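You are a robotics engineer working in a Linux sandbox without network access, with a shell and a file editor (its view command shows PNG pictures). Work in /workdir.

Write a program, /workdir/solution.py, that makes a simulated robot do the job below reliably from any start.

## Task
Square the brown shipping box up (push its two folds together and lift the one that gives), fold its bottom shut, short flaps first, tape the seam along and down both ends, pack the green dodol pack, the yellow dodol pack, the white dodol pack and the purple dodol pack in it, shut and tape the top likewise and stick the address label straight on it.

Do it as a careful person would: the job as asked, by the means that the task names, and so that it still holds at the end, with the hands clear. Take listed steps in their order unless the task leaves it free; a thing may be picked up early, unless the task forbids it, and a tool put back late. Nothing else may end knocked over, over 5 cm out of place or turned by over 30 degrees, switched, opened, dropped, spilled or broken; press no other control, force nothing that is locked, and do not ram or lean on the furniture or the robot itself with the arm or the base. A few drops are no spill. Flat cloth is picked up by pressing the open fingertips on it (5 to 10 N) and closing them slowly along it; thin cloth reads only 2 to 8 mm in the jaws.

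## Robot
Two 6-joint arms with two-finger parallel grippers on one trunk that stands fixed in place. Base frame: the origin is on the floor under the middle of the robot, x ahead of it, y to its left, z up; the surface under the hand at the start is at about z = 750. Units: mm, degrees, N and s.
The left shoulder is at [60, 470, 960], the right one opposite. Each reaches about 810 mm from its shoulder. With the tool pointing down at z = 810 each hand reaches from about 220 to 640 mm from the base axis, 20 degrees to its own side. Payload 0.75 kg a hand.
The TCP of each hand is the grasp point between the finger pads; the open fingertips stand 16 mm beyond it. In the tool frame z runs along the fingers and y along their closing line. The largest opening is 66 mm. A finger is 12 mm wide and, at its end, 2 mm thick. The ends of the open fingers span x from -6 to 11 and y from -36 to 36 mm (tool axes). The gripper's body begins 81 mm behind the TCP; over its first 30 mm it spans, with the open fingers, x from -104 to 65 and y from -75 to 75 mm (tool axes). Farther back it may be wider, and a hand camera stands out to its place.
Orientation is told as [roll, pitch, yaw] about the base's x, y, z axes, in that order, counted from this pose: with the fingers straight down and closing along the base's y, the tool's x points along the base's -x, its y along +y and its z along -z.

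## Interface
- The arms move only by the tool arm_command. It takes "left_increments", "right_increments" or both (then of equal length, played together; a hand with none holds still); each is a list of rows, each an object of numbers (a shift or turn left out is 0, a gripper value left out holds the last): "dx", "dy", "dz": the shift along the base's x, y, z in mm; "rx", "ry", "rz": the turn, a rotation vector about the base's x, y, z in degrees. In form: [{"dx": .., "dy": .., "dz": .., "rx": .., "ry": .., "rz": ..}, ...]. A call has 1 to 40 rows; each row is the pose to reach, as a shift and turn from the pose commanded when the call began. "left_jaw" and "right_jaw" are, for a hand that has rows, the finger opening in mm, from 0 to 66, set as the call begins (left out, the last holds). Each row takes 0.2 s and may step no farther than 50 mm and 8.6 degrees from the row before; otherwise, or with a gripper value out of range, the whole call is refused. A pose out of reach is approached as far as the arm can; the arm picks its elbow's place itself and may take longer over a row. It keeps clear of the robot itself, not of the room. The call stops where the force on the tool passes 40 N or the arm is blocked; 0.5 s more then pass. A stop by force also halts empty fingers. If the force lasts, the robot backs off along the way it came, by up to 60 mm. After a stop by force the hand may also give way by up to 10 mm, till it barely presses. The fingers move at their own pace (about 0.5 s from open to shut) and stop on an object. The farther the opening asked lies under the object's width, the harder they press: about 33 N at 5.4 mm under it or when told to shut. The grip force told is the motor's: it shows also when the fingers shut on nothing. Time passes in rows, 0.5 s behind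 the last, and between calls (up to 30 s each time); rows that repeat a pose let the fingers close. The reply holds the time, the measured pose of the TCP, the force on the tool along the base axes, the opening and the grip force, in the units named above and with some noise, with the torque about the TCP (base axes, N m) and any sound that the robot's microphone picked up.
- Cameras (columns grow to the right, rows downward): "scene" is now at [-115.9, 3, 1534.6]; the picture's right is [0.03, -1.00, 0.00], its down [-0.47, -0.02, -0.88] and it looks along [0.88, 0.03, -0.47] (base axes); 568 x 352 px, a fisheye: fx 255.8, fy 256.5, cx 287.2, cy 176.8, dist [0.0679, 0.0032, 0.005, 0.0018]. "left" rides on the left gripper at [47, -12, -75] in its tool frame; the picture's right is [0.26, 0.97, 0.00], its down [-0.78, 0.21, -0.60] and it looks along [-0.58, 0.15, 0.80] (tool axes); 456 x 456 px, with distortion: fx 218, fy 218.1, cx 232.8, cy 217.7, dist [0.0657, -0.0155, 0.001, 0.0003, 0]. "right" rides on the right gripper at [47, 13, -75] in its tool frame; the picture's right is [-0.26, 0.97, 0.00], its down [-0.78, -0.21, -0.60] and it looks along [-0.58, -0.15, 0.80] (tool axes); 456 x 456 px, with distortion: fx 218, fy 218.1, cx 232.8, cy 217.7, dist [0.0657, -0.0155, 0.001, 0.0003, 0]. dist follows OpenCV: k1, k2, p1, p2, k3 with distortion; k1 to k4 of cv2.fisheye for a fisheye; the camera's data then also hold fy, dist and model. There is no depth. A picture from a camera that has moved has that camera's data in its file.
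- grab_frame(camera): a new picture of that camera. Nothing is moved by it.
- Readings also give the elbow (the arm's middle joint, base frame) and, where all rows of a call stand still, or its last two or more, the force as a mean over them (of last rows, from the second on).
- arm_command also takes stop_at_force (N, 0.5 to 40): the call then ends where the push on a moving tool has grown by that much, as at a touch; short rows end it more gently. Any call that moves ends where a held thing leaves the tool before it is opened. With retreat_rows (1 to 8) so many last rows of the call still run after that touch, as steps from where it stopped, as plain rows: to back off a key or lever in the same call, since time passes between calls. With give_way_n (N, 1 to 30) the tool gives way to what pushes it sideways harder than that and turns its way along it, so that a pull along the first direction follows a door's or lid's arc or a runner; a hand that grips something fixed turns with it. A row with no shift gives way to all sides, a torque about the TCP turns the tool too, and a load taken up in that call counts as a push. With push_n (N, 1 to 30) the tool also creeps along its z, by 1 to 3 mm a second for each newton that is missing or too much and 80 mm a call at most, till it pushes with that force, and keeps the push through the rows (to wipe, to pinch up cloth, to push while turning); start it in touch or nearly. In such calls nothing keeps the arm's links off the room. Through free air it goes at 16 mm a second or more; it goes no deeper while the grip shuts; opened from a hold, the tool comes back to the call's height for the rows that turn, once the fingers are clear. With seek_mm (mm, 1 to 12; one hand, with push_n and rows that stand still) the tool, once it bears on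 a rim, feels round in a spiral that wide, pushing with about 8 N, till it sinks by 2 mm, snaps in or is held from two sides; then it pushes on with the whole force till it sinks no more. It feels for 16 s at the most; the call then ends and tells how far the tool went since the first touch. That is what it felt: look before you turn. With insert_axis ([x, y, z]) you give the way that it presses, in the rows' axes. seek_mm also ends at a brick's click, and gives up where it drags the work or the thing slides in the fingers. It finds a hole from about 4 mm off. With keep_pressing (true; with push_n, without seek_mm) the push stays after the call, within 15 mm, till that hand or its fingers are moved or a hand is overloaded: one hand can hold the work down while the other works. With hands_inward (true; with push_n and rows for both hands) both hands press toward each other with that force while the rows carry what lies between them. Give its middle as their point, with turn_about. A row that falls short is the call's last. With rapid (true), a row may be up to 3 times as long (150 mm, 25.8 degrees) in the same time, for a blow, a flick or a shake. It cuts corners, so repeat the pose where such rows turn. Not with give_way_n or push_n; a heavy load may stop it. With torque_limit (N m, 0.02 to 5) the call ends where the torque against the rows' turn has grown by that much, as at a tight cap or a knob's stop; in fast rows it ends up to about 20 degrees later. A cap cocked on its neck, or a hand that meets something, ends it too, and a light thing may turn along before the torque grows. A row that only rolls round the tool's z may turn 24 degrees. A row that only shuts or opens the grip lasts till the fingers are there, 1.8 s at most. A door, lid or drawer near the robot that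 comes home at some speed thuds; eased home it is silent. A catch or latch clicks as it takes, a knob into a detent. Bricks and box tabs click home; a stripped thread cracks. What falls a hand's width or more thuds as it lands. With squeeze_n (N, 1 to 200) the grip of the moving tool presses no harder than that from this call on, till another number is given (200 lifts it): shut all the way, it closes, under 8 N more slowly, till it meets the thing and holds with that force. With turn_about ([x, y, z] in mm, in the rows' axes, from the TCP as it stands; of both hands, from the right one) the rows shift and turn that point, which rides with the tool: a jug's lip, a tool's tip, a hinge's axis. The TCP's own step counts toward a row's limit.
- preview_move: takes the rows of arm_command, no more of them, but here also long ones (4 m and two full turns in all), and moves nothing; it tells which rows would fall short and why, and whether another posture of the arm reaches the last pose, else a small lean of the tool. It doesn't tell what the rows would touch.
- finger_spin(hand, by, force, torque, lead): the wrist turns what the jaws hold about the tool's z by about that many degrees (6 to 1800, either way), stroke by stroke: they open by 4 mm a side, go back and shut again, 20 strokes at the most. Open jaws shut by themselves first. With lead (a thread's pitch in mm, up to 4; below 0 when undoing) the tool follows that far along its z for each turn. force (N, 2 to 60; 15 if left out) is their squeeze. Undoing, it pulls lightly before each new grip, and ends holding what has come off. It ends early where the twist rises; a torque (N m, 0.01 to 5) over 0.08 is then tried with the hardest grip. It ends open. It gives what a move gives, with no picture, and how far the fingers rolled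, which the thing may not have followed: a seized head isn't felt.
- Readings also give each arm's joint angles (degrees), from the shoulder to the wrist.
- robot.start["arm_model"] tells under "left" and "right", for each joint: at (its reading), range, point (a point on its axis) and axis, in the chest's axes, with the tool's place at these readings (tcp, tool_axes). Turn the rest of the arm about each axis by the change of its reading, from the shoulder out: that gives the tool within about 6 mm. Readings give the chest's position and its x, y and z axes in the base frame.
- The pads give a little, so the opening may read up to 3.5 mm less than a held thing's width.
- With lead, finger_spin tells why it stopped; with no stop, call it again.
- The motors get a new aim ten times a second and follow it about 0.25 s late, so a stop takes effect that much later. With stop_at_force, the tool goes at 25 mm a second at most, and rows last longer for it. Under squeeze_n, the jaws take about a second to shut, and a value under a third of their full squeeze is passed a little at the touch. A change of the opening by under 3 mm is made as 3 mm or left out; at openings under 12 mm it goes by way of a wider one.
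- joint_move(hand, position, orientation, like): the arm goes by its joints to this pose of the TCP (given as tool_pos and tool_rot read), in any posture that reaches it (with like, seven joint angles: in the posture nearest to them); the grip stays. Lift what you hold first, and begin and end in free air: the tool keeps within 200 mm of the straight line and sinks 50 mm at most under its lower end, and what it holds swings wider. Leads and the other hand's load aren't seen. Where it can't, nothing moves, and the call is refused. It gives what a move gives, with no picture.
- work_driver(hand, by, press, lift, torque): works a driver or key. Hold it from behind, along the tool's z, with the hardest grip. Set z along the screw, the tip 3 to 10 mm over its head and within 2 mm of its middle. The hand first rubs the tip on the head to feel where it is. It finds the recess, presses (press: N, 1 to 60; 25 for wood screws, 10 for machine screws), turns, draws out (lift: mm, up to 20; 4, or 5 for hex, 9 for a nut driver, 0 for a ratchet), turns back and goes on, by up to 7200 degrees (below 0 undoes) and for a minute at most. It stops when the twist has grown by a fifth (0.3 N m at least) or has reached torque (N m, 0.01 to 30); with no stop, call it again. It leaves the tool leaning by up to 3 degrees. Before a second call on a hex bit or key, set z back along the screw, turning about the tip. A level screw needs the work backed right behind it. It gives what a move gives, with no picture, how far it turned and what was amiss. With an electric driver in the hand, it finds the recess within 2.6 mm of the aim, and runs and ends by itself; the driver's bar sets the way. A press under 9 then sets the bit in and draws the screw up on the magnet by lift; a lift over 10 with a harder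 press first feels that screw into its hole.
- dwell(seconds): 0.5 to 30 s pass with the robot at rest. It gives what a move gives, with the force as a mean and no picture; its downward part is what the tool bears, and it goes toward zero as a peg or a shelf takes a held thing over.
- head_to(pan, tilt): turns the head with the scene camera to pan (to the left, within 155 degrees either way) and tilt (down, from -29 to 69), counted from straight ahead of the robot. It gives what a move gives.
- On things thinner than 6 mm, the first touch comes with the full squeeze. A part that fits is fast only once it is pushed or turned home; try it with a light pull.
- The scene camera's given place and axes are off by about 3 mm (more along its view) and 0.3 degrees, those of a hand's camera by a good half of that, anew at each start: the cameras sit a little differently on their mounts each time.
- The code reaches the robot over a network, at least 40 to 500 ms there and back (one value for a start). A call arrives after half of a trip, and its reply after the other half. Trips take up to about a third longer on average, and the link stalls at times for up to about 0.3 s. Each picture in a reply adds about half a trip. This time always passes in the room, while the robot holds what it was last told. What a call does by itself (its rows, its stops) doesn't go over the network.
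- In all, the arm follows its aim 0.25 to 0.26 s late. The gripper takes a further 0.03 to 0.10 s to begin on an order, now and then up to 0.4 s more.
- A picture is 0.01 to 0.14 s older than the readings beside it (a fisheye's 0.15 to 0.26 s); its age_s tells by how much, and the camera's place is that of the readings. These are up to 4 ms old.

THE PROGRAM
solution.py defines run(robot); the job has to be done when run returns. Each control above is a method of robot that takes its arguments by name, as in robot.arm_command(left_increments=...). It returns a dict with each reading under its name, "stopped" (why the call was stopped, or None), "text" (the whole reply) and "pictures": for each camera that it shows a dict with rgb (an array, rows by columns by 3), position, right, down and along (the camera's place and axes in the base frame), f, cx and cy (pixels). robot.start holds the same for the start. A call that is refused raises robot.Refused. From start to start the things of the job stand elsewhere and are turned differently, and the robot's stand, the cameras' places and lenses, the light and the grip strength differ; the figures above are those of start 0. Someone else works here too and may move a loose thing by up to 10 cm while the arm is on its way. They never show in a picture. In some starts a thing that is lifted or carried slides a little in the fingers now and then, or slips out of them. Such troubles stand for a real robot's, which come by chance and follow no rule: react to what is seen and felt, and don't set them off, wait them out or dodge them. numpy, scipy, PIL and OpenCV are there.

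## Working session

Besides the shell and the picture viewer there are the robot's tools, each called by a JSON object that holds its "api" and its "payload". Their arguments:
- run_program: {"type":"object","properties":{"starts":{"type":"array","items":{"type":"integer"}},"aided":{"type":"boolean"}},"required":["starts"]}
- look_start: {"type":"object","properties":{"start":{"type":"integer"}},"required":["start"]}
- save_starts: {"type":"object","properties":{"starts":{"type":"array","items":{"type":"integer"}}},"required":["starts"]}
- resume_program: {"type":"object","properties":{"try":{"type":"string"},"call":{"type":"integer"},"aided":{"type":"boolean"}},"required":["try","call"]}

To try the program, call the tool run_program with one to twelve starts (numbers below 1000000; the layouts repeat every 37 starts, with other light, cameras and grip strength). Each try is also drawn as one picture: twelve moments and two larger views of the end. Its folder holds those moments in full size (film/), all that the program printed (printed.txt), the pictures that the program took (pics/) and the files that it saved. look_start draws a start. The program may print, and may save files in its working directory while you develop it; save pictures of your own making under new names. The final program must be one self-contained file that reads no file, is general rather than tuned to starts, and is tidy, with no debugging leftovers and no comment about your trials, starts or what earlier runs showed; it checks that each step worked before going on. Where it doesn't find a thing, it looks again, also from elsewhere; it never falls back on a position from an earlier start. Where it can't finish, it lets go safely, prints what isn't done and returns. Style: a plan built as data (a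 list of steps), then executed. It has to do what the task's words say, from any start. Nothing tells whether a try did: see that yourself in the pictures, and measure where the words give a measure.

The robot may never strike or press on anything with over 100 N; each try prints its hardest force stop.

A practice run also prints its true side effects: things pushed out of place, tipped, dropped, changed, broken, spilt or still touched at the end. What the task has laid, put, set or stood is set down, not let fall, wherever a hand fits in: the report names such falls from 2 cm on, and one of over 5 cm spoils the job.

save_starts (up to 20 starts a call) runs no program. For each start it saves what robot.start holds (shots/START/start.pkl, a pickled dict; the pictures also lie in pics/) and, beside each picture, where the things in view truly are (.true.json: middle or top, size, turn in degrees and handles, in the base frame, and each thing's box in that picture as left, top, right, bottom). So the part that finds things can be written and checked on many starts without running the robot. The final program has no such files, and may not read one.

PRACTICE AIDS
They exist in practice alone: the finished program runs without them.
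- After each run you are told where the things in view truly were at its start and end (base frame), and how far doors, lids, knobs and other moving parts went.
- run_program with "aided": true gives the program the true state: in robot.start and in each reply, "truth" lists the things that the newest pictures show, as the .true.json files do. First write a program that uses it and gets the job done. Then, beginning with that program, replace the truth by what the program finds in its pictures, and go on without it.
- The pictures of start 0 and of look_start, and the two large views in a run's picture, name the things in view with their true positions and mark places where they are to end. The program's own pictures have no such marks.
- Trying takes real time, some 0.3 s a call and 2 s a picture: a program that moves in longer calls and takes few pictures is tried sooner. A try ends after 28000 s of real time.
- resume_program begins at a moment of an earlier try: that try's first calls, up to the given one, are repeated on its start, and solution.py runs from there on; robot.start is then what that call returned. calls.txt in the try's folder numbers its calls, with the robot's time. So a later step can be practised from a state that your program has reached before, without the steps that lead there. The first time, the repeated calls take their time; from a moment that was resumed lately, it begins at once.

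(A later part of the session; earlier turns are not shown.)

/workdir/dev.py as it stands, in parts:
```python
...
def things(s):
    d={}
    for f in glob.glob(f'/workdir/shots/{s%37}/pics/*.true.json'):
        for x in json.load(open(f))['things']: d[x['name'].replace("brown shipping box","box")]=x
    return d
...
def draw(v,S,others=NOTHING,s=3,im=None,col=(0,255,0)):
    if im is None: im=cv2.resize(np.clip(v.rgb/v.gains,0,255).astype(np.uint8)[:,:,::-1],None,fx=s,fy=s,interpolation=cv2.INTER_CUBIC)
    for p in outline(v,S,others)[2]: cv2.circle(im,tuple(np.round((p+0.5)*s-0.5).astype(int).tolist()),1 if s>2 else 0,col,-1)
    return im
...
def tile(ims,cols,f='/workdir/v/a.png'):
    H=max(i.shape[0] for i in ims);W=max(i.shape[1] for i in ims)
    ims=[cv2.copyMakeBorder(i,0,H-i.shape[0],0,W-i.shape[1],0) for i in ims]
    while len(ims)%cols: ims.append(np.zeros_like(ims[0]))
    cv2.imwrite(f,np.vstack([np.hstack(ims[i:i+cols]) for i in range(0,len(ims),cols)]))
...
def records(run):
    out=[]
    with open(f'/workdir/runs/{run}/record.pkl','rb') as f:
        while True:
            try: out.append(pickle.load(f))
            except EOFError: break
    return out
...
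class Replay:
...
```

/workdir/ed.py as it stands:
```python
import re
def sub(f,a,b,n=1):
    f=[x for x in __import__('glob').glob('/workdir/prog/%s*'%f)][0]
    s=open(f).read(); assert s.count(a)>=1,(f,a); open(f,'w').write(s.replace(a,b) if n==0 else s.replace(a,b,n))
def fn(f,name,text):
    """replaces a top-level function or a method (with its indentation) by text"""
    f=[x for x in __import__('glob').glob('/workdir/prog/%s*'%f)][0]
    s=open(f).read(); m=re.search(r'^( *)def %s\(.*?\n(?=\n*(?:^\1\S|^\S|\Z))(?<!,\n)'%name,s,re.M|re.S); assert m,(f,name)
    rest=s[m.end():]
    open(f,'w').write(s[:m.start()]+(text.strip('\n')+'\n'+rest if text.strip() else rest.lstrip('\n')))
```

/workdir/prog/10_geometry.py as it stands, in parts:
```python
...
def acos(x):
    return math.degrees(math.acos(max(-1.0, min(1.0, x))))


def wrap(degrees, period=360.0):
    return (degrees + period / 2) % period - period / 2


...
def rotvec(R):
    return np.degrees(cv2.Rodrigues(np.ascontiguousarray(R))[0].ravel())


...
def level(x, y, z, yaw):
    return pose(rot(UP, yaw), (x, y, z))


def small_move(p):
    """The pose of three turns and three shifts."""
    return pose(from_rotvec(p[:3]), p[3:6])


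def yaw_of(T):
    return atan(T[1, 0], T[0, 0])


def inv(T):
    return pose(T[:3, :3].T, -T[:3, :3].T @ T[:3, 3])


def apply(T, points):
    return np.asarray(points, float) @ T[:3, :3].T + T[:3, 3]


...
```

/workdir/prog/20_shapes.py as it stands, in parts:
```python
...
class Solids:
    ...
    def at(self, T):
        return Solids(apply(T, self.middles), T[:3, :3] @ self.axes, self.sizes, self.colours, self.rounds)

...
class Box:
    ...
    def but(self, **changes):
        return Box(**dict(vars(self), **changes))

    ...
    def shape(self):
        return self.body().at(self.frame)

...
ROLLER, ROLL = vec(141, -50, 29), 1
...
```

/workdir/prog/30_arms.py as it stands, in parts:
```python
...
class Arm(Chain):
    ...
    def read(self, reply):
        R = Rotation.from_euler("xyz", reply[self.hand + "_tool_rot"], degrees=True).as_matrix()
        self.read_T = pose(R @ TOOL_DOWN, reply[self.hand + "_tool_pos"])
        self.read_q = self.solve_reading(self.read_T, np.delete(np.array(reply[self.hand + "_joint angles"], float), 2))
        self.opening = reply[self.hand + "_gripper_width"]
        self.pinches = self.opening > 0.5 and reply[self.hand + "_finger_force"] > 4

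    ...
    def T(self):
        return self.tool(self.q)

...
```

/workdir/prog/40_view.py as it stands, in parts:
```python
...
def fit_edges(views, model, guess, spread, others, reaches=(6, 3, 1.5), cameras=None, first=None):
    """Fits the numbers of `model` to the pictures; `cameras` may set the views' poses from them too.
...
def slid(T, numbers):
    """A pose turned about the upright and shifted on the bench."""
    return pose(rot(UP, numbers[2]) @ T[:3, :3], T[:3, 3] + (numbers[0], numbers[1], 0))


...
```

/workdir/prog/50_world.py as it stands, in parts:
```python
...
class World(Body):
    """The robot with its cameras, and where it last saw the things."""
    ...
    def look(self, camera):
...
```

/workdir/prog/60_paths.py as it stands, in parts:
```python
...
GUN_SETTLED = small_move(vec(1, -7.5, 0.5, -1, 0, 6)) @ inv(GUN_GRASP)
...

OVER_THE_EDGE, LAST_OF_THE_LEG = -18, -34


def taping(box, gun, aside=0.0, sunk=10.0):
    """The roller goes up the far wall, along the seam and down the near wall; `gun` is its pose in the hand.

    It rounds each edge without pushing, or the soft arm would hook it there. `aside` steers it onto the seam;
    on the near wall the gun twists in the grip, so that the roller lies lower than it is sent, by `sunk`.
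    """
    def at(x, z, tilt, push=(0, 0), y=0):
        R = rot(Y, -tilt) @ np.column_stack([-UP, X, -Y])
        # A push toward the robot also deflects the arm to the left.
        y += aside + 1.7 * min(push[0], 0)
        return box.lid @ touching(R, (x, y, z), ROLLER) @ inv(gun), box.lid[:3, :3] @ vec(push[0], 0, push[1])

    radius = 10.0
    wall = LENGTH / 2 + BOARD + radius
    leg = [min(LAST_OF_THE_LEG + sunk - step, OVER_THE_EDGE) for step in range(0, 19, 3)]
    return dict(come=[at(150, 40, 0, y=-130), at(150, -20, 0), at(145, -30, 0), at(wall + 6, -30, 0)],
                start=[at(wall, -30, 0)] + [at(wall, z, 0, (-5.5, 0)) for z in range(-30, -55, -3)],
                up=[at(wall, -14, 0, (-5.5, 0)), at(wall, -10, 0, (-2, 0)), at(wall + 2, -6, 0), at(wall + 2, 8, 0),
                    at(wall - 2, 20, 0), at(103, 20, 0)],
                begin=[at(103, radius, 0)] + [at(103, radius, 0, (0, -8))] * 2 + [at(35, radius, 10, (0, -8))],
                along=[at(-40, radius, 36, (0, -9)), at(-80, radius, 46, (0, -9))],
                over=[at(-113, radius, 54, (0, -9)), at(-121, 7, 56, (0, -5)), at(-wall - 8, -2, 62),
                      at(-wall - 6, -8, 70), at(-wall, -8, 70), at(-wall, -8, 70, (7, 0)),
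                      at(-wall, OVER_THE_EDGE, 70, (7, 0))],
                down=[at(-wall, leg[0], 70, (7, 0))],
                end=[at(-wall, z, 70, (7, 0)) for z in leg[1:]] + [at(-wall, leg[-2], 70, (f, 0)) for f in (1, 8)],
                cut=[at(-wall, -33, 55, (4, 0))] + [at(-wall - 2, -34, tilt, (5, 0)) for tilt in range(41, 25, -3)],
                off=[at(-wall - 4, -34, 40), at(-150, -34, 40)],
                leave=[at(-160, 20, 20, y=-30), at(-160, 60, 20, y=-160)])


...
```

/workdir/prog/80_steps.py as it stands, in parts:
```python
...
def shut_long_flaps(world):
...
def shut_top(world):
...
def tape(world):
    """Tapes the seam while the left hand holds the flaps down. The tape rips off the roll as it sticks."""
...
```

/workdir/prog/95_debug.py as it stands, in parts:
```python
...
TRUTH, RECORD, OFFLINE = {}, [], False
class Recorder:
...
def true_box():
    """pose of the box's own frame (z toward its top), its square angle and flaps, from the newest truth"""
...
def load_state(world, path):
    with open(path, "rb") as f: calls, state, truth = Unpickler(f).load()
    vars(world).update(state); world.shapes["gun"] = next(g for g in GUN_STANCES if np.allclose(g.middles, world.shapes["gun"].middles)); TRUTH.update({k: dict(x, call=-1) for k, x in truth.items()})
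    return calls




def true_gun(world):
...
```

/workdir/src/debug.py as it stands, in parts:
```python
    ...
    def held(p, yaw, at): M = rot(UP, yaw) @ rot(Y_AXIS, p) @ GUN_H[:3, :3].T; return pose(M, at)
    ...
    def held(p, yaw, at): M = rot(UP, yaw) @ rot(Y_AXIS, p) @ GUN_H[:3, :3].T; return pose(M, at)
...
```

```bash
cd /workdir && cat dev.py roller.py rollstat.py; cat runs/092_start21/calls.txt | sed -n 300,325p
```

```text
import pickle, json, os, sys, glob, time
for _f in sorted(glob.glob('/workdir/prog/[0-8]*.py')): exec(compile(open(_f).read(), _f, 'exec'))
np.set_printoptions(precision=1, suppress=True, linewidth=200)
def things(s):
    d={}
    for f in glob.glob(f'/workdir/shots/{s%37}/pics/*.true.json'):
        for x in json.load(open(f))['things']: d[x['name'].replace("brown shipping box","box")]=x
    return d
def load_png(f):
    j=json.load(open(f[:-4]+'.json')); j['rgb']=cv2.imread(f)[:,:,::-1].copy(); return View(j)
FLAT=np.column_stack([X,UP,-Y])
def flat_from_truth(t):
    """level pose of the middle of the flat box; x points from fold A to fold C"""
    yaw=t['box inside']['yaw']; R=rot(UP,yaw); P=[]
    S=box_solids(2,OPEN,OPEN)
    for w,n in enumerate(('front','right','back','left')):
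        for i,k in ((w,'box %s wall'%n if w else 'box'),(4+w,'box %s bottom flap'%n),(8+w,'box %s top flap'%n)):
            if k in t: m=S.middles[i]; P.append(np.array(t[k]['centre'])-R@vec(-m[0],m[2],0))
    return level(*np.mean(P,0)[:2],750,yaw)
GUNS={0:(547,-539,17),2:(459,-599,10),6:(530,-559,-2),9:(546,-585,18),19:(512,-501,-8),28:(488,-488,12),32:(459,-448,10),36:(519,-615,11),26:(459,-498,10)}
def layout(s):
    t=things(s); out={'flat':flat_from_truth(t)}
    for c in PACK_COLOURS:
        x=t.get(c+' dodol pack')
        if x: out[c]=level(*x['centre'][:2],750,x['yaw'])
    x=t.get('address label')
    if x: out['feeder']=level(*x['centre'][:2],825,x['yaw']+90)@inv(LABEL_ON_FEEDER)
    if s%37 in GUNS: g=GUNS[s%37]; out['gun']=level(g[0],g[1],750,g[2])
    return out
def rest_view(s): return load_png(sorted(glob.glob(f'/workdir/runs/058_start{s}/pics/*scene.png'))[-1])
RESTS=(0,2,6,9,14,16,19,20,23,28,32,36)
def ids(v,S):
    h,w=v.rgb.shape[:2]; px=np.stack(np.meshgrid(np.arange(w),np.arange(h)),-1).reshape(-1,2)
    c=v.project(S.points(60)); keep=((px>c.min(0)-3)&(px<c.max(0)+3)).all(1)
    out=np.full(len(px),-1)
    if keep.any():
        d=S.hits(v.T[:3,3],v.rays(px[keep])); out[keep]=np.where(np.isfinite(d.min(1)),d.argmin(1),-1)
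    return out.reshape(h,w)
def draw(v,S,others=NOTHING,s=3,im=None,col=(0,255,0)):
    if im is None: im=cv2.resize(np.clip(v.rgb/v.gains,0,255).astype(np.uint8)[:,:,::-1],None,fx=s,fy=s,interpolation=cv2.INTER_CUBIC)
    for p in outline(v,S,others)[2]: cv2.circle(im,tuple(np.round((p+0.5)*s-0.5).astype(int).tolist()),1 if s>2 else 0,col,-1)
    return im
FLATBOX=box_solids(2,OPEN,OPEN).at(pose(np.column_stack([-X,UP,Y]),(0,0,0)))
FLATBOX=FLATBOX.at(pose(None,(0,0,6.3)))
def tile(ims,cols,f='/workdir/v/a.png'):
    H=max(i.shape[0] for i in ims);W=max(i.shape[1] for i in ims)
    ims=[cv2.copyMakeBorder(i,0,H-i.shape[0],0,W-i.shape[1],0) for i in ims]
    while len(ims)%cols: ims.append(np.zeros_like(ims[0]))
    cv2.imwrite(f,np.vstack([np.hstack(ims[i:i+cols]) for i in range(0,len(ims),cols)]))
def pack_solids(c): return SHAPES.get(c,SHAPES['white'])
exec(compile(open('/workdir/prog/95_debug.py').read(),'95_debug.py','exec'))
def records(run):
    out=[]
    with open(f'/workdir/runs/{run}/record.pkl','rb') as f:
        while True:
            try: out.append(pickle.load(f))
            except EOFError: break
    return out
def decoded(r): return dict(r,pictures={c:dict(p,rgb=cv2.imdecode(p['rgb'],1)) for c,p in r.get('pictures',{}).items()})
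class Replay:
    class Refused(Exception): pass
    def __init__(s,run,at=0): s.log=records(run); s.i=at+1; s.start=decoded(s.log[at][2])
    def __getattr__(s,name):
        def call(**a):
            n,_,r=s.log[s.i]; s.i+=1
            assert n==name,(s.i,n,name)
            if 'refused' in r: raise s.Refused(r['refused'])
            return decoded(r)
        return call
OFFLINE=True
def seen(run,state=None):
    """a world and all the views of a record, each with the truth known by then"""
    log=records(run); R=Replay(run); TRUTH.clear(); w=World(Recorder(R)); views=[]
    if state is not None: load_state(w,f'/workdir/runs/{run}/state%02d.pkl'%state)
    for i,(n,a,r) in enumerate(log[1:],1):
        R.i=i
        if 'refused' in r: continue
        if n=='grab_frame': v=w.look(a['camera']); v.call=i; v.truth=dict(TRUTH); v.opening={h:w[h].opening for h in SIDE}; v.tools={h:w[h].T for h in SIDE}; views.append(v)
        else: w.call(n)
    return w,views
def why(hand,paths,k=None):
    c=Chain(hand)
    for p in (paths if isinstance(paths,list) else [paths])[:k]:
        print(len(c.courses(whole(p))),*['%s%s'%(n,[x.round().astype(int).tolist() for x in c.postures(pushing(leg[-1])[0])[:1]]) for n,leg in p.items()])
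def hands_gap(TL,TR,ol=66,orr=66): return min(hand_solids(ol).at(TL).distance(apply(TR,hand_points(orr))).min(),hand_solids(orr).at(TR).distance(apply(TL,hand_points(ol))).min())
def top(w,*clouds,s=0.6):
    im=np.full((int(620*s),int(1300*s),3),255,np.uint8); P=lambda p:(int((520-p[1])*s),int((800-p[0])*s))
    for p in BENCH_MAP[::2,::2].reshape(-1,3)[w.bare[::2,::2].ravel()>0]: im[P(p)[1],P(p)[0]]=(255,200,150)
    for c,col in zip(clouds,((0,0,255),(0,160,0))):
        for p in c[c[:,2]<800]: cv2.circle(im,P(p),0,col,-1)
    for n,T in w.places.items():
        cv2.polylines(im,[cv2.convexHull(np.array([P(p) for p in w.shapes[n].at(T).points()]))],True,(0,0,0),1); cv2.putText(im,n[0],P(T[:3,3]),0,0.4,(0,0,0))
    cv2.polylines(im,[cv2.convexHull(np.array([P(p) for p in w.box.solids().points()]))],True,(0,100,180),2)
    cv2.rectangle(im,(0,0),im.shape[1::-1],(0,0,0)); return im
def trace(run,a,b=None,hands='lr'):
    log=records(run)
    for i in range(a,min(b or 9999,len(log))):
        n,g,r=log[i]
        if n=='grab_frame': print(i,'pic',g['camera']); continue
        if 'refused' in r: print(i,n,'REFUSED',r['refused'][:200]); continue
        s=' | '.join('%s %s F%s j%.1f'%(h[0],np.round(r[h+'_tool_pos']).astype(int),np.round(r[h+'_wrist_force']).astype(int),r[h+'_gripper_width']) for h in SIDE if h[0] in hands)
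        extra=[l for l in r['text'].split('\n') if 'heard' in l or 'reach' in l or 'stopped' in l]
        print(i,n[:5],'t%.0f'%r['time_s'],s,*extra)
def pics(run,*calls,cols=3,s=1.0,f='/workdir/v/a.png'):
    log=records(run); ims=[]
    for i in calls:
        n,g,r=log[i]; c=g['camera']; im=cv2.imdecode(r['pictures'][c]['rgb'],1)[:,:,::-1]
        if c!='scene': im=im[::-1,::-1]
        im=cv2.resize(np.ascontiguousarray(im),None,fx=s,fy=s,interpolation=cv2.INTER_CUBIC); cv2.putText(im,'%d %s'%(i,c),(4,16),0,0.55,(0,0,255),2); ims.append(im)
    tile(ims,cols,f)
def world_at(run,state,call,log=None):
    log=log or records(run); w=World(Recorder(Replay(run))); load_state(w,f'/workdir/runs/{run}/state%02d.pkl'%state)
    r=[x[2] for x in log[:call+1] if 'left_tool_pos' in x[2]][-1]
    for a in w.arms.values(): a.read(r)
    return w
def replay(run,state):
    """a world that replays a record from a saved state on"""
    with open(f'/workdir/runs/{run}/state%02d.pkl'%state,'rb') as f: calls=Unpickler(f).load()[0]
    R=Replay(run); w=World(Recorder(R)); load_state(w,f'/workdir/runs/{run}/state%02d.pkl'%state); R.i=calls
    w.reply=[x[2] for x in R.log[:calls] if 'left_tool_pos' in x[2]][-1]; w.R=R
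    return w
def jac(c,q):
    T=c.tool(q); J=[]
    for e in np.eye(6):
        U=c.tool(q+0.01*e); J.append(np.r_[(U[:3,3]-T[:3,3])/1000,np.radians(rotvec(U[:3,:3]@T[:3,:3].T))]/np.radians(0.01))
    return np.array(J).T

def view_at(w,i):
    log=w.R.log; w.R.i=i; r=[x[2] for x in log[:i] if 'left_tool_pos' in x[2]][-1]
    for a in w.arms.values(): a.read(r)
    return w.look(log[i][1]['camera'])
"""roller.py RUN [pass]: the true roller in the true lid's frame through the tape passes"""
from dev import *
def passes(run):
    log=records(run); TRUTH.clear(); out=[]; on=False; w=None
    w=World(Recorder(Replay(run))); load_state(w,f'/workdir/runs/{run}/state06.pkl' if os.path.exists(f'/workdir/runs/{run}/state06.pkl') else sorted(glob.glob(f'/workdir/runs/{run}/state*.pkl'))[0]); TRUTH.clear()
    w['right'].in_hand=GUN_SETTLED
    for i,(n,a,r) in enumerate(log):
        TRUTH.update({x["name"].replace("brown shipping box","box"):dict(x,call=i) for x in r.get("truth",[])})
        if n!='arm_command' or 'right_gripper_width' not in r: continue
        held=19<r['right_gripper_width']<26 and r['right_tool_pos'][2]>900 and r['right_tool_pos'][1]>-200
        if held:
            if not on: out.append([])
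            for x in w.arms.values(): x.read(r)
            t=true_box(); g=TRUTH.get('red tape gun')
            h=''.join({'rip':'r','snap':'S'}.get(x,'?') for x in re.findall(r"\w+"," ".join(re.findall(r"heard:(.*)",r["text"]))))
            if t is None or g is None or g['call']!=i: out[-1].append((i,None,h,r)); on=held; continue
            lid=level(*t[0][:2,3],t[0][2,3]+51.5,wrap(yaw_of(t[0])+26,180)-26)
            G=inv(lid)@true_gun(w)
            out[-1].append((i,G,h,r))
        on=held
    return out
if __name__=='__main__':
    for k,p in enumerate(passes(sys.argv[1])):
        if len(sys.argv)>2 and str(k) not in sys.argv[2]: continue
        print('pass',k,'grip %.0f'%p[0][3]['right_finger_force'],' '.join('%d:'%i*(j%5==0)+('?' if G is None else '(%.0f,%.0f,%.0f j%.1f)'%(*apply(G,(141,-48,0)),r['right_gripper_width']))+h for j,(i,G,h,r) in enumerate(p[:int(os.environ.get('N',99))])))
from roller import *
rows={0:[],1:[]}
for run in sorted(sum((glob.glob('runs/'+a+'*') for a in sys.argv[1:]),[])):
    run=run[5:]
    try: ps=passes(run)
    except Exception as e: print(run,e); continue
    for p in ps:
        P=[(apply(G,(141,-48,0)),h,r) for i,G,h,r in p if G is not None]
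        if len(P)<8: continue
        top=int(P[0][2]['right_tool_pos'][2]<1060)
        def ys(f): 
            v=[x[1] for x,h,r in P if f(x,r)]; return np.median(v) if v else np.nan
        a=[P[1][0][1], ys(lambda x,r:x[0]>120 and r['right_gripper_width']>22.1), ys(lambda x,r:20<x[0]<75 and x[2]<16), ys(lambda x,r:-100<x[0]<-30 and x[2]<16), ys(lambda x,r:-131<x[0]<-118 and x[2]<-15)]
        rows[top].append(a); print(run[1:3]+'_'+run[9:],'bt'[top],np.round(a).astype(int).tolist(),''.join(h for x,h,r in P).count('r'),end='; ')
print()
for k,v in rows.items(): print('bt'[k],len(v),np.nanmean(v,0),np.nanstd(v,0),np.nanmin(v,0),np.nanmax(v,0))
300 1133.9 s arm_command
301 1134.7 s arm_command
302 1135.4 s arm_command
303 1140.2 s arm_command
304 1140.3 s grab_frame
305 1140.5 s grab_frame
306 1147.1 s arm_command
307 1151.1 s arm_command
308 1151.2 s grab_frame
309 1151.3 s grab_frame
310 1160.4 s arm_command
311 1162.3 s arm_command
312 1167.5 s arm_command
313 1167.5 s grab_frame
314 1167.8 s grab_frame
315 1176.6 s arm_command
316 1177.8 s arm_command
317 1177.8 s grab_frame
318 1178.0 s grab_frame
319 1179.4 s arm_command
320 1180.2 s arm_command
321 1180.9 s arm_command
322 1181.7 s arm_command
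323 1184.9 s arm_command
324 1187.6 s arm_command
325 1188.8 s arm_command
```

```bash
cd /workdir && cat > t2.py <<'E'
from dev import *
run,src,state=sys.argv[1],sys.argv[2],int(sys.argv[3])
R=Replay(run); w=World(Recorder(R)); load_state(w,f'/workdir/runs/{src}/state%02d.pkl'%state)
for a in w.arms.values(): a.read(w.reply)
ims=[]
def find_roller(self):
    arm, box = self["right"], self.box
    def model(p): return arm.held.at(arm.T @ small_move(p[:6])) + box.shape().at(slid(box.place, p[6:]))
    views=[self.look("scene"), self.look("right")]
    numbers, counts = fit_edges(views, model, np.zeros(9),(4, 6, 4, 3, 2, 3, 5, 5, 2), self.things("box") + self.room, (12, 8, 4, 2))
    lid = box.but(place=slid(box.place, numbers[6:])).lid
    r=apply(inv(lid) @ arm.T @ small_move(numbers[:6]) @ arm.in_hand, ROLLER)
    t=true_box(); L = level(*t[0][:2, 3], t[0][2, 3] + 51.5, wrap(yaw_of(t[0]) + 26, 180) - 26); G = true_gun(self)
    print(numbers,counts.tolist(),r,'true',apply(inv(L)@G,(141,-50,0)),'box err',apply(inv(L),lid[:3,3]),wrap(yaw_of(lid)-yaw_of(L)), 'tilt',acos(abs(t[0][2,2])))
    for v in views:
        im=draw(v,model(numbers),self.things("box") + self.room,s=3 if v.fisheye else 1)
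        ims.append(im[250:706,600:1200] if v.fisheye else im)
    return None if (counts[:, 1] < np.maximum(0.3 * counts[:, 0], 10)).any() else r
World.find_roller=find_roller
try:
    if state==6: shut_long_flaps(w)
    else: shut_top(w)
    tape(w)
except Exception as e: traceback.print_exc()
tile(ims,2)
E
python3 t2.py 092_start21 091_start21 6
```

```text
[ 2.3  0.7  0.3  1.6  0.8 -1.3 -3.  -4.7  0.1] [[128, 80], [24, 16]] [105.7  -0.1  14.4] true [102.6   0.6  16.6] box err [0.1 2.3 0.3] 0.5729997497184627 tilt 0.21999093413544232
[ 0.4 -0.7 -0.1  0.9 -0.4  0.5 -1.5 -1.9 -0.1] [[170, 99], [22, 11]] [37.1  4.5  9.1] true [34.1 -0.8 11.1] box err [-0.1  2.7  0. ] 0.6345786000612463 tilt 0.023069172179981834
[ 1.3 -0.6 -0.5 -0.2  0.7  2.8 -0.9  1.9 -0.4] [[49, 30], [12, 10]] [-74.7   1.7   9.4] true [-81.7  -7.7  10.3] box err [-1.3  3.4  0. ] 0.1518944630123258 tilt 0.11978741064392012
[ 4.6 -9.1  6.6  3.8  0.6 -8.8 12.4 -4.6  0.2] [[155, 93], [22, 6]] [-124.6   21.4  -21.8] true [-126.5   -0.6  -28.8] box err [-0.5  7.4 -0. ] -1.1385653267232385 tilt 0.065419360404153
```

View /workdir/v/a.png

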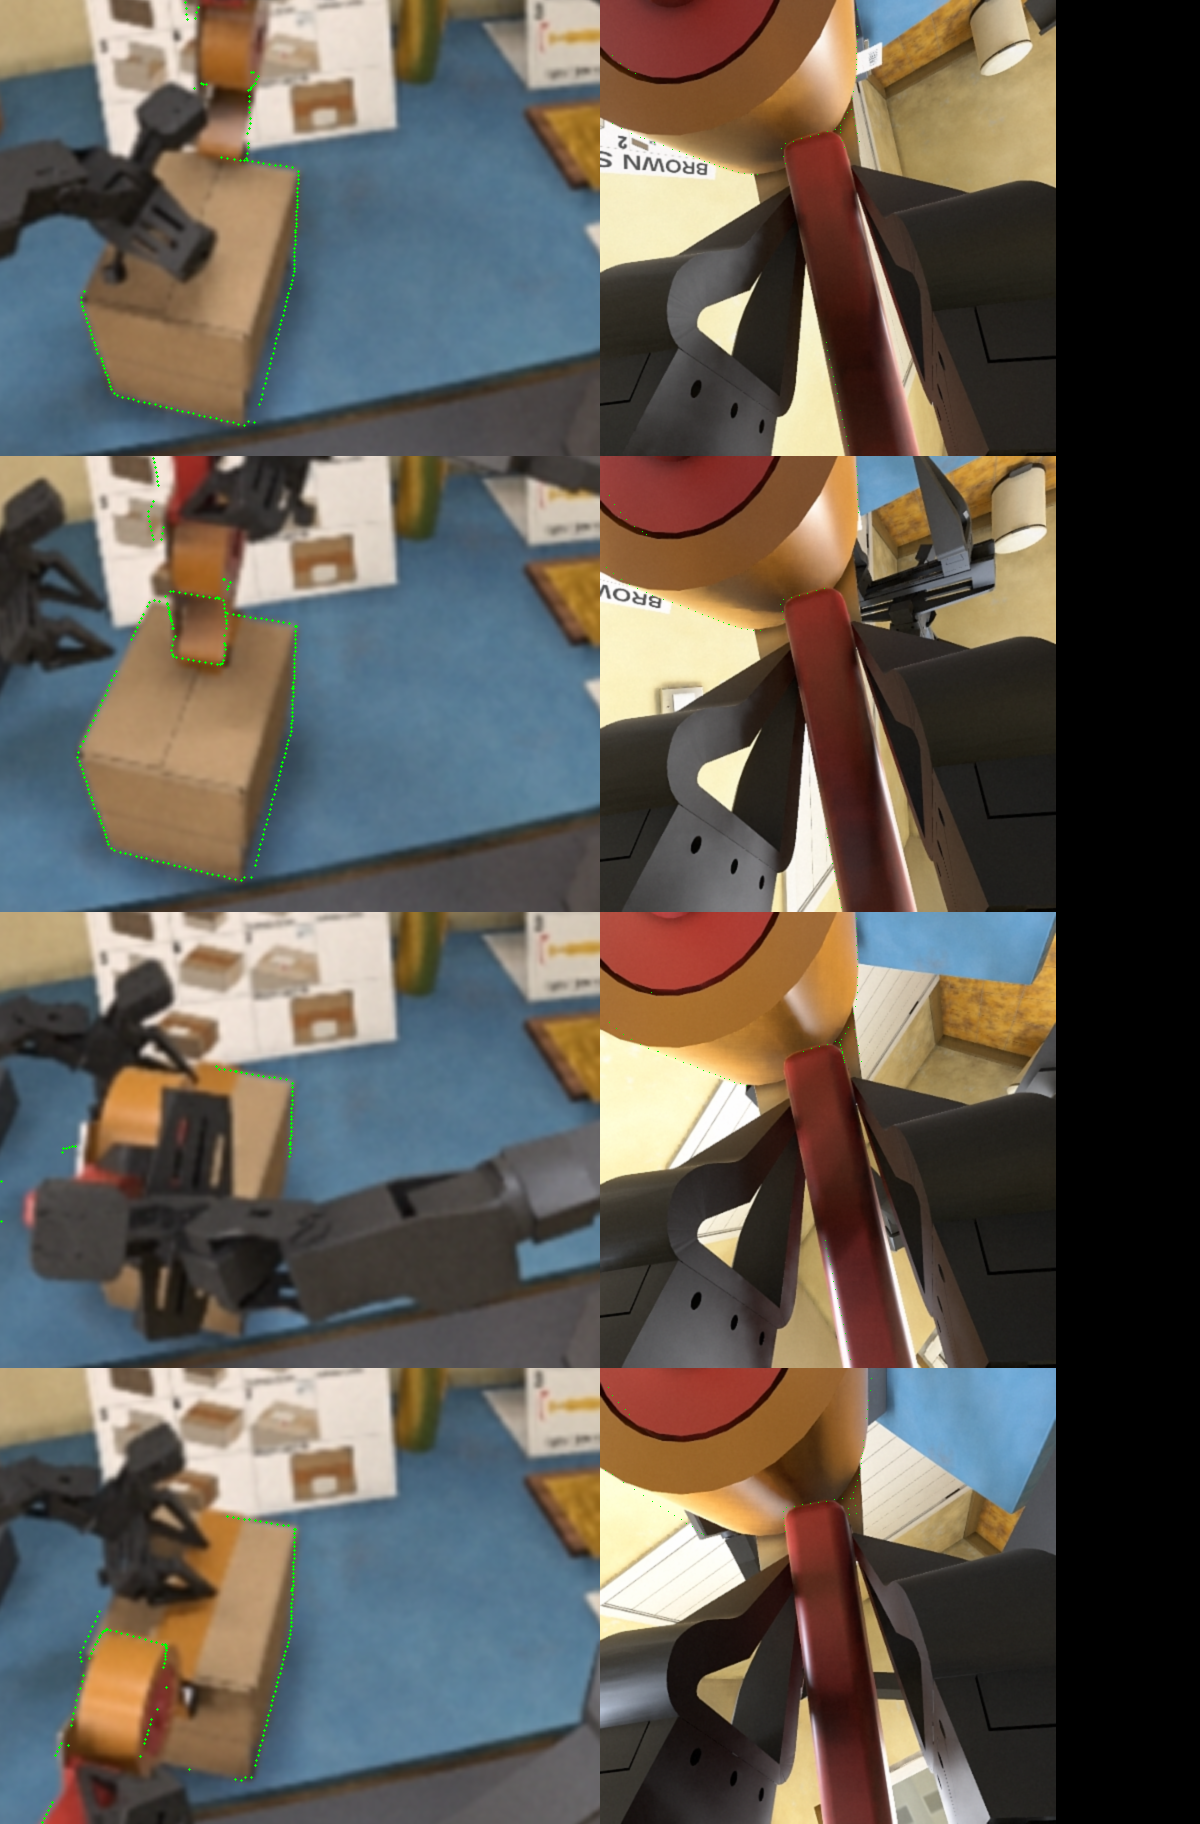

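```bash
cd /workdir && time python3 rollstat.py 083 084 085 088 091 2>&1 | tail -4 | cut -c1-6000; cat nearstat.py | head -20
```

```text
83_1 b [3, 9, 1, -6, -2] 17; 83_1 t [4, 13, 5, 0, 4] 19; 83_4 b [10, 17, 9, -3, 2] 15; 83_4 b [8, 16, 7, -4, 6] 17; 83_5 b [3, 10, 2, -8, -9] 17; 83_5 t [-3, 6, -4, -10, -1] 18; 83_6 b [2, 11, 6, -1, 3] 17; 83_6 t [0, 8, 7, 4, 5] 17; 83_7 b [8, 11, 4, -4, -6] 17; 83_7 t [1, 11, 0, -7, -2] 17; 84_10 b [4, 11, 6, -5, 2] 17; 84_10 t [2, 12, 5, -3, -1] 17; 84_11 b [0, 8, 1, -5, -7] 17; 84_11 t [0, 10, -1, -6, -6] 18; 84_4 b [4, 11, 5, -3, 2] 17; 84_4 t [0, 9, 3, -1, 2] 17; 84_8 b [5, 13, 8, 2, 7] 16; 84_8 t [3, 15, 9, 0, 2] 18; 84_9 b [2, 7, 4, -7, -14] 14; 85_12 b [6, 13, 6, -4, -3] 17; 85_12 t [-4, 9, -3, -7, -1] 17; 85_13 b [3, 10, 3, -6, -4] 17; 85_13 t [-1, 12, 4, -1, 1] 17; 85_15 b [0, 4, -4, -12, -26] 14; 85_15 b [3, 12, 10, -5, -8] 17; 85_15 t [-5, 0, -5, -8, -5] 17; 85_16 b [3, 9, 5, -4, -2] 17; 85_16 t [1, 12, 1, -2, 5] 20; 85_17 b [5, 11, 6, -6, -7] 16; 85_17 t [-1, 8, -2, -8, -3] 17; 85_18 b [7, 12, 6, -2, 6] 17; 85_18 t [1, 11, 2, -2, 4] 17; 85_19 b [4, 12, 5, -7, -2] 17; 85_19 t [0, 12, 3, -2, -1] 17; 88_14 b [5, 10, 2, -6, -6] 17; 88_14 t [-4, 2, 15, 17, 11] 14; 88_22 b [5, 10, 5, -3, -1] 17; 88_22 t [-2, 9, 6, -1, 3] 17; 88_23 b [3, 11, 1, -8, -10] 17; 88_23 t [1, 13, 4, -2, 1] 18; 88_3 b [7, 13, 5, -1, 6] 17; 88_3 t [1, 10, 3, -2, -1] 17; 88_36 b [3, 10, 3, -4, -4] 16; 88_9 b [2, 10, 5, -5, -11] 17; 88_9 t [2, 11, 4, -2, -4] 17; 91_20 b [2, 9, 3, -6, -7] 17; 91_20 t [1, 13, 5, -2, 2] 16; 91_21 b [7, 14, 8, -2, 8] 15; 91_21 b [7, 15, 11, 2, 5] 16; 91_21 b [5, 14, 9, 2, 7] 17; 91_24 b [5, 12, 4, -2, -9] 17; 91_25 b [0, 3, 2, -5, 3] 17; 91_25 t [-3, 10, 2, -3, -6] 19; 91_26 b [3, 14, 4, -4, 0] 18; 91_26 b [8, 14, 5, -6, 2] 16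; 91_26 t [-2, 10, 2, -4, 1] 17; 91_27 b [0, 5, 1, -7, -10] 17; 91_27 t [0, 9, 3, 2, 6] 18; 91_28 b [1, 11, 3, -4, -2] 17; 91_28 t [-1, 10, 1, -2, -5] 17; 
b 35 [ 4.1 10.8  4.6 -4.4 -2.6] [2.5 3.1 3.  2.8 7.1] [ -0.4   2.9  -4.4 -11.9 -25.5] [ 9.6 16.7 11.5  2.4  8.3]
t 25 [-0.3  9.9  2.7 -2.1  0.3] [2.2 3.2 4.1 5.  4. ] [-4.8 -0.5 -5.  -9.8 -6.4] [ 3.6 14.8 14.9 16.6 10.6]
from roller import *
for run in sorted(sum((glob.glob('runs/'+a+'*') for a in sys.argv[1:]),[])):
    run=run[5:]
    for p in passes(run):
        P=[(apply(G,(141,-48,0)),h,r) for i,G,h,r in p if G is not None]
        if len(P)<8: continue
        top=int(P[0][2]['right_tool_pos'][2]<1060); k=[j for j,(x,h,r) in enumerate(P) if x[0]<-118]
        if not k: continue
        print(run[1:3]+'_'+run[9:],'bt'[top],''.join(h for x,h,r in P[:k[0]]).count('r'),' '.join('%.0f%s'%(-P[j][0][2],P[j][1]) for j in k if P[j][0][0]>-140))
real	0m16.053s
user	0m14.355s
sys	0m1.564s
```

```bash
cd /workdir && cat > rollstat2.py <<'E'
from dev import *
def passes(run):
    log=records(run); TRUTH.clear(); out=[]; on=False
    w=World(Recorder(Replay(run))); load_state(w,f'/workdir/runs/{run}/state06.pkl'); TRUTH.clear()
    w['right'].in_hand=GUN_SETTLED
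    for i,(n,a,r) in enumerate(log):
        TRUTH.update({x["name"].replace("brown shipping box","box"):dict(x,call=i) for x in r.get("truth",[])})
        if n!='arm_command' or 'right_gripper_width' not in r: continue
        held=19<r['right_gripper_width']<26 and r['right_tool_pos'][2]>900 and r['right_tool_pos'][1]>-200
        if held:
            if not on: out.append([])
            for x in w.arms.values(): x.read(r)
            t=true_box(); g=TRUTH.get('red tape gun')
            if not(t is None or g is None or g['call']!=i):
                out[-1].append((level(*t[0][:2,3],t[0][2,3]+51.5,wrap(yaw_of(t[0])+26,180)-26),true_gun(w),w['right'].T,r))
        on=held
    return out
rows=[]
for run in sorted(sum((glob.glob('runs/'+a+'*') for a in sys.argv[1:]),[])):
    run=run[5:]
    try: ps=passes(run)
    except Exception as e: continue
    for p in ps:
        if len(p)<8: continue
        L0,G0,T0,_=p[1]; H=inv(T0)@G0; RO=(141,-48,0)
        P=[(apply(inv(L)@G,RO),apply(inv(L)@T@H,RO),apply(inv(L0)@T@H,RO),r) for L,G,T,r in p]
        def ys(f):
            v=[(x[1],x[1]-k[1],k[1]-k0[1],k0[1],x[2]-k[2]) for x,k,k0,r in P if f(x,r)]; return np.median(v,0) if v else np.full(5,np.nan)
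        a=np.array([ys(lambda x,r:x[0]>120 and r['right_gripper_width']>22.1), ys(lambda x,r:20<x[0]<75 and x[2]<16), ys(lambda x,r:-100<x[0]<-30 and x[2]<16), ys(lambda x,r:-131<x[0]<-118 and x[2]<-15)])
        rows.append(a)
        if np.nanmax(np.abs(a[1:,0]))>10.5: print(run,*[n+str(np.round(a[:,j]).astype(int).tolist()) for j,n in enumerate(('true','twist','box','arm','z'))])
rows=np.array(rows)
for j,n in enumerate(('true','twist','box','arm','z twist')): print(n,np.nanmean(rows[:,:,j],0),np.nanstd(rows[:,:,j],0),np.nanmin(rows[:,:,j],0),np.nanmax(rows[:,:,j],0))
E
python3 rollstat2.py 083 084 085 088 091 2>&1 | tail -16
```

```text
084_start9 true[7, 4, -7, -14] twist[-2, -4, -2, -7] box[0, 1, -9, -12] arm[9, 8, 4, 5] z[-3, -2, 8, -13]
085_start15 true[4, -4, -12, -26] twist[-4, -9, -6, -17] box[0, 1, -8, -10] arm[9, 4, 2, 1] z[-3, -2, 2, -5]
088_start14 true[2, 15, 17, 11] twist[-2, 15, 17, 9] box[0, 0, 0, 0] arm[4, 0, -1, 2] z[-3, -4, 2, -14]
088_start9 true[10, 5, -5, -11] twist[2, -1, -1, -7] box[-1, 0, -6, -6] arm[9, 6, 2, 2] z[-3, -2, 1, -16]
091_start21 true[15, 11, 2, 5] twist[0, 2, 0, 0] box[-1, 1, -5, 2] arm[15, 9, 5, 4] z[-2, -1, 2, -4]
true [10.4  3.8 -3.4 -1.4] [3.2 3.7 4.  6.2] [ -0.5  -5.  -11.9 -25.5] [16.7 14.9 16.6 10.6]
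twist [ 0.2 -0.8 -2.8 -4.5] [1.6 2.9 3.4 3.8] [ -4.7  -8.7  -9.4 -16.6] [ 2.8 14.6 16.9  8.5]
box [-0.7 -0.2 -3.1 -0.7] [0.9 0.8 2.9 3.3] [ -3.3  -2.6  -9.6 -11.9] [0.  1.8 0.3 8.3]
arm [10.9  5.   2.5  3.8] [2.9 3.  2.8 2.7] [ 3.3 -1.9 -6.3 -6.6] [17.9 12.4  8.   9.4]
z twist [ -2.9  -2.1   2.2 -12.3] [0.4 0.5 1.4 4.4] [ -3.7  -4.1  -0.  -24.2] [-1.8 -0.7  8.1 -1.8]
```

```bash
cd /workdir && python3 - <<'E'
from ed import *
fn('50','find_roller','''
    def follow_roller(self):
        """Measures the box's place under the held gun; gives how far the roller is left of the seam, or 0 if unclear."""
        arm, box = self["right"], self.box

        def model(p):
            return arm.held.at(arm.T @ small_move(p[:6])) + box.shape().at(slid(box.place, p[6:]))

        numbers, counts = fit_edges([self.look("scene"), self.look("right")], model, np.zeros(9),
                                    (4, 6, 4, 3, 2, 3, 5, 5, 2), self.things("box") + self.room, (12, 8, 4, 2))
        if (counts[:, 1] < np.maximum(0.3 * counts[:, 0], (20, 0))).any():
            return 0.0
        box.place = slid(box.place, numbers[6:])
        return apply(inv(box.lid) @ arm.T @ small_move(numbers[:6]) @ arm.in_hand, ROLLER)[1]
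''')
sub('60','''OVER_THE_EDGE, LAST_OF_THE_LEG = -18, -34


def taping(box, gun, aside=0.0, sunk=10.0):''','''def taping(box, gun, aside=0.0):''')
sub('60','''    It rounds each edge without pushing, or the soft arm would hook it there. `aside` steers it onto the seam;
    on the near wall the gun twists in the grip, so that the roller lies lower than it is sent, by `sunk`.
''','''    It rounds each edge without pushing, or the soft arm would hook it there. On the near wall the gun pivots in the
    grip, so that the roller lies lower than it is sent. `aside` steers it onto the seam.
''')
sub('60','''    leg = [min(LAST_OF_THE_LEG + sunk - step, OVER_THE_EDGE) for step in range(0, 19, 3)]
''','')
sub('60','''along=[at(-40, radius, 36, (0, -9)), at(-80, radius, 46, (0, -9))],''','''along=[at(-40, radius, 36, (0, -9), 3), at(-80, radius, 46, (0, -9), 3)],''')
sub('60','''at(-wall, -8, 70, (7, 0)),
                      at(-wall, OVER_THE_EDGE, 70, (7, 0))],
                down=[at(-wall, leg[0], 70, (7, 0))],
                end=[at(-wall, z, 70, (7, 0)) for z in leg[1:]] + [at(-wall, leg[-2], 70, (f, 0)) for f in (1, 8)],
''','''at(-wall, -8, 70, (7, 0)),
                      at(-wall, -20, 70, (7, 0))],
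                end=[at(-wall, z, 70, (7, 0)) for z in range(-23, -45, -3)] + [at(-wall, -40, 70, (f, 0)) for f in (1, 8)],
''')
E
diff <(sed -n '/^def taping/,/^def bracing/p' old/prog_091/60_paths.py) <(sed -n '/^def taping/,/^def bracing/p' prog/60_paths.py); sed -n '/^def tape(/,/^def check_tape/p' old/prog_091/80_steps.py; python3 nearstat.py 088 091
```

```text
1c1
< def taping(box, gun):
---
> def taping(box, gun, aside=0.0):
4c4,5
<     It rounds each edge without pushing, or the soft arm would hook it there.
---
>     It rounds each edge without pushing, or the soft arm would hook it there. On the near wall the gun pivots in the
>     grip, so that the roller lies lower than it is sent. `aside` steers it onto the seam.
7a9,10
>         # A push toward the robot also deflects the arm to the left.
>         y += aside + 1.7 * min(push[0], 0)
17,20c20,24
<                 along=[at(-40, radius, 36, (0, -9)), at(-80, radius, 46, (0, -9))],
<                 over=[at(-113, radius, 54, (0, -9)), at(-121, 7, 56, (0, -5)), at(-wall - 3, -3, 62), at(-wall, -4, 70),
<                       at(-wall, -4, 70, (7, 0)), at(-wall, -18, 70, (7, 0))],
<                 end=[at(-wall, z, 70, (7, 0)) for z in range(-21, -46, -3)] + [at(-wall, -42, 70, (f, 0)) for f in (1, 8)],
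---
>                 along=[at(-40, radius, 36, (0, -9), 3), at(-80, radius, 46, (0, -9), 3)],
>                 over=[at(-113, radius, 54, (0, -9)), at(-121, 7, 56, (0, -5)), at(-wall - 8, -2, 62),
>                       at(-wall - 6, -8, 70), at(-wall, -8, 70), at(-wall, -8, 70, (7, 0)),
>                       at(-wall, -20, 70, (7, 0))],
>                 end=[at(-wall, z, 70, (7, 0)) for z in range(-23, -45, -3)] + [at(-wall, -40, 70, (f, 0)) for f in (1, 8)],
def tape(world):
    """Tapes the seam while the left hand holds the flaps down."""
    arm = world["right"]

    def look_again():
        views = [world.look("scene"), world.look("right")]
        world.find_in_hand("right", *views)
        arm.tip = apply(arm.in_hand, ROLLER)
        return {"left": holding_seam(world.box)}, {"right": taping(world.box, arm.in_hand)}

    take_gun(world)
    world.find_box(world.look("scene"))
    world.approach("right", [taping(world.box, arm.in_hand)])
    left, right = look_again()
    world.play(right, "come", step=20, turn=5)
    both = dict(right, left=bracing(left["left"]["hold"][-1], right["right"]))
    rips = world.sounds.count("rip")
    world.play_till(both, "start", "rip", 2)
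    world.play(both, "up", "begin", step=5, turn=3)
    world.play(left, "leave", step=12)
    world.play(right, "along", step=5, turn=3)
    world.play(left, "steady", step=8)
    both = dict(right, left=bracing(left["left"]["steady"][-1], right["right"]))
    world.play(both, "over", step=4, turn=3)
    world.play_till(both, "end", "rip", min(1, rips + RIPS_PER_STRIP - world.sounds.count("rip")))
    world.play_till(both, "cut", "snap")
    world.play(both, "off", step=4, turn=3)
    world.play(right, "leave", step=15)
    world.play(left, "free", step=15)
    put_gun_back(world)


def check_tape(world):
88_14 b 14 -5rr -6 -5 -4 -5 -6 -5 -5 -3 -4 35 43r 33 32 33S
88_14 t 10 34rrr 40r 44 43S
88_22 b 14 23rr 28 31 36 38 42r 42 40S
88_22 t 14 31rr 36 37 40r 50 47S
88_23 b 14 35rr 39r 48 46S
88_23 t 14 32rrr 45r 44S
88_3 b 13 16rr 24r 30 31 36 39 41r 37 36 37S
88_3 t 13 17rrr 20r 35 36S
88_36 b 13 30rr 33 38 39r 42 36 36 36 35 34S
88_9 b 14 39rrr 41 48 45 44S
88_9 t 13 33rrr 37 40r 47 43 43S
91_20 b 14 36rr 40r 47 43 42 42 41S
91_20 t 13 32rr 37 42r 48 47S
91_21 b 12 26rr 29 33 34 38 41r 39 37 37 37S
91_21 b 12 21rrr 23 25 29 35 35 36 41r 35 37S
91_21 b 14 22rr 25 29 32 35 37 41r 42 40 40 39 42S
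91_24 b 14 35rr 39r 46 45S
91_25 b 14 24rr 29 31 33 38 41r 37 37 36S
91_25 t 16 30rr 33 48r 44 45S
91_26 b 14 -0rrr 19 34r 36 35 35 34S
91_26 b 13 24rr 29 32 33 37 39r 39 40 39S
91_26 t 14 26rr 30 34 36 39r 45 43S
91_27 b 14 -4rr -5 -6 -4 -5 -3 -5 -4 -4 -5 39r 33 33 33 34 33S
91_27 t 15 29rr 33 35 40r 45 44S
91_28 b 14 26rr 30 33 35 39 44r 45 43 43 42 44S
91_28 t 13 33rrr 36 39r 50 48S
```

```bash
cd /workdir && cat > t3.py <<'E'
exec(open('rollstat2.py').read().split('rows=[]')[0])
rows=[]
for run in sorted(sum((glob.glob('runs/'+a+'*') for a in sys.argv[1:]),[])):
    run=run[5:]
    try: ps=passes(run)
    except Exception as e: continue
    for p in ps:
        if len(p)<8: continue
        L0,G0,T0,r0=p[1]; H=inv(T0)@G0; RO=(141,-48,0)
        for L,G,T,r in p:
            x,k=apply(inv(L)@G,RO),apply(inv(L)@T@H,RO)
            if -131<x[0]<-118 and x[2]<-15 and acos((inv(L)@G)[2,0]*-1)>60:
                rows.append((x[2]-k[2],r['right_gripper_width']-r0['right_gripper_width'],r['right_gripper_width'],r['right_finger_force'],*rotvec((inv(T@H)@G)[:3,:3]),*(inv(T@H)@G)[:3,3]))
rows=np.array(rows); print(len(rows),rows.mean(0),rows.std(0)); np.set_printoptions(precision=2)
print(np.corrcoef(rows.T)[0])
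for cols in ([1],[2],[1,3],[2,3]):
    A=np.c_[rows[:,cols],np.ones(len(rows))]; c=np.linalg.lstsq(A,rows[:,0],rcond=None)[0]; e=rows[:,0]-A@c; print(cols,c,e.std(),e.min(),e.max())
E
python3 t3.py 083 084 085 088 091 2>&1 | tail -16
```

```text
234 [-12.5   0.9  22.7  30.5  -0.5  -1.6  -4.8   2.3  -2.7   0.4] [4.3 0.6 0.6 3.5 1.2 1.2 1.5 1.4 1.8 2.1]
[ 1.   -0.89 -0.88  0.61 -0.3   0.09  0.95 -0.38  0.85 -0.27]
[1] [-6.85 -6.62] 1.9823745143510947 -4.2384826600583985 6.03036138624532
[2] [ -6.29 130.18] 2.015553460612204 -5.916937956904249 6.280211583854582
[1, 3] [-7.07 -0.05 -4.94] 1.9787666263411436 -4.310580429117685 5.893140807160742
[2, 3] [ -7.08  -0.18 153.44] 1.9757685828816556 -6.355567313665645 5.776283537507247
```

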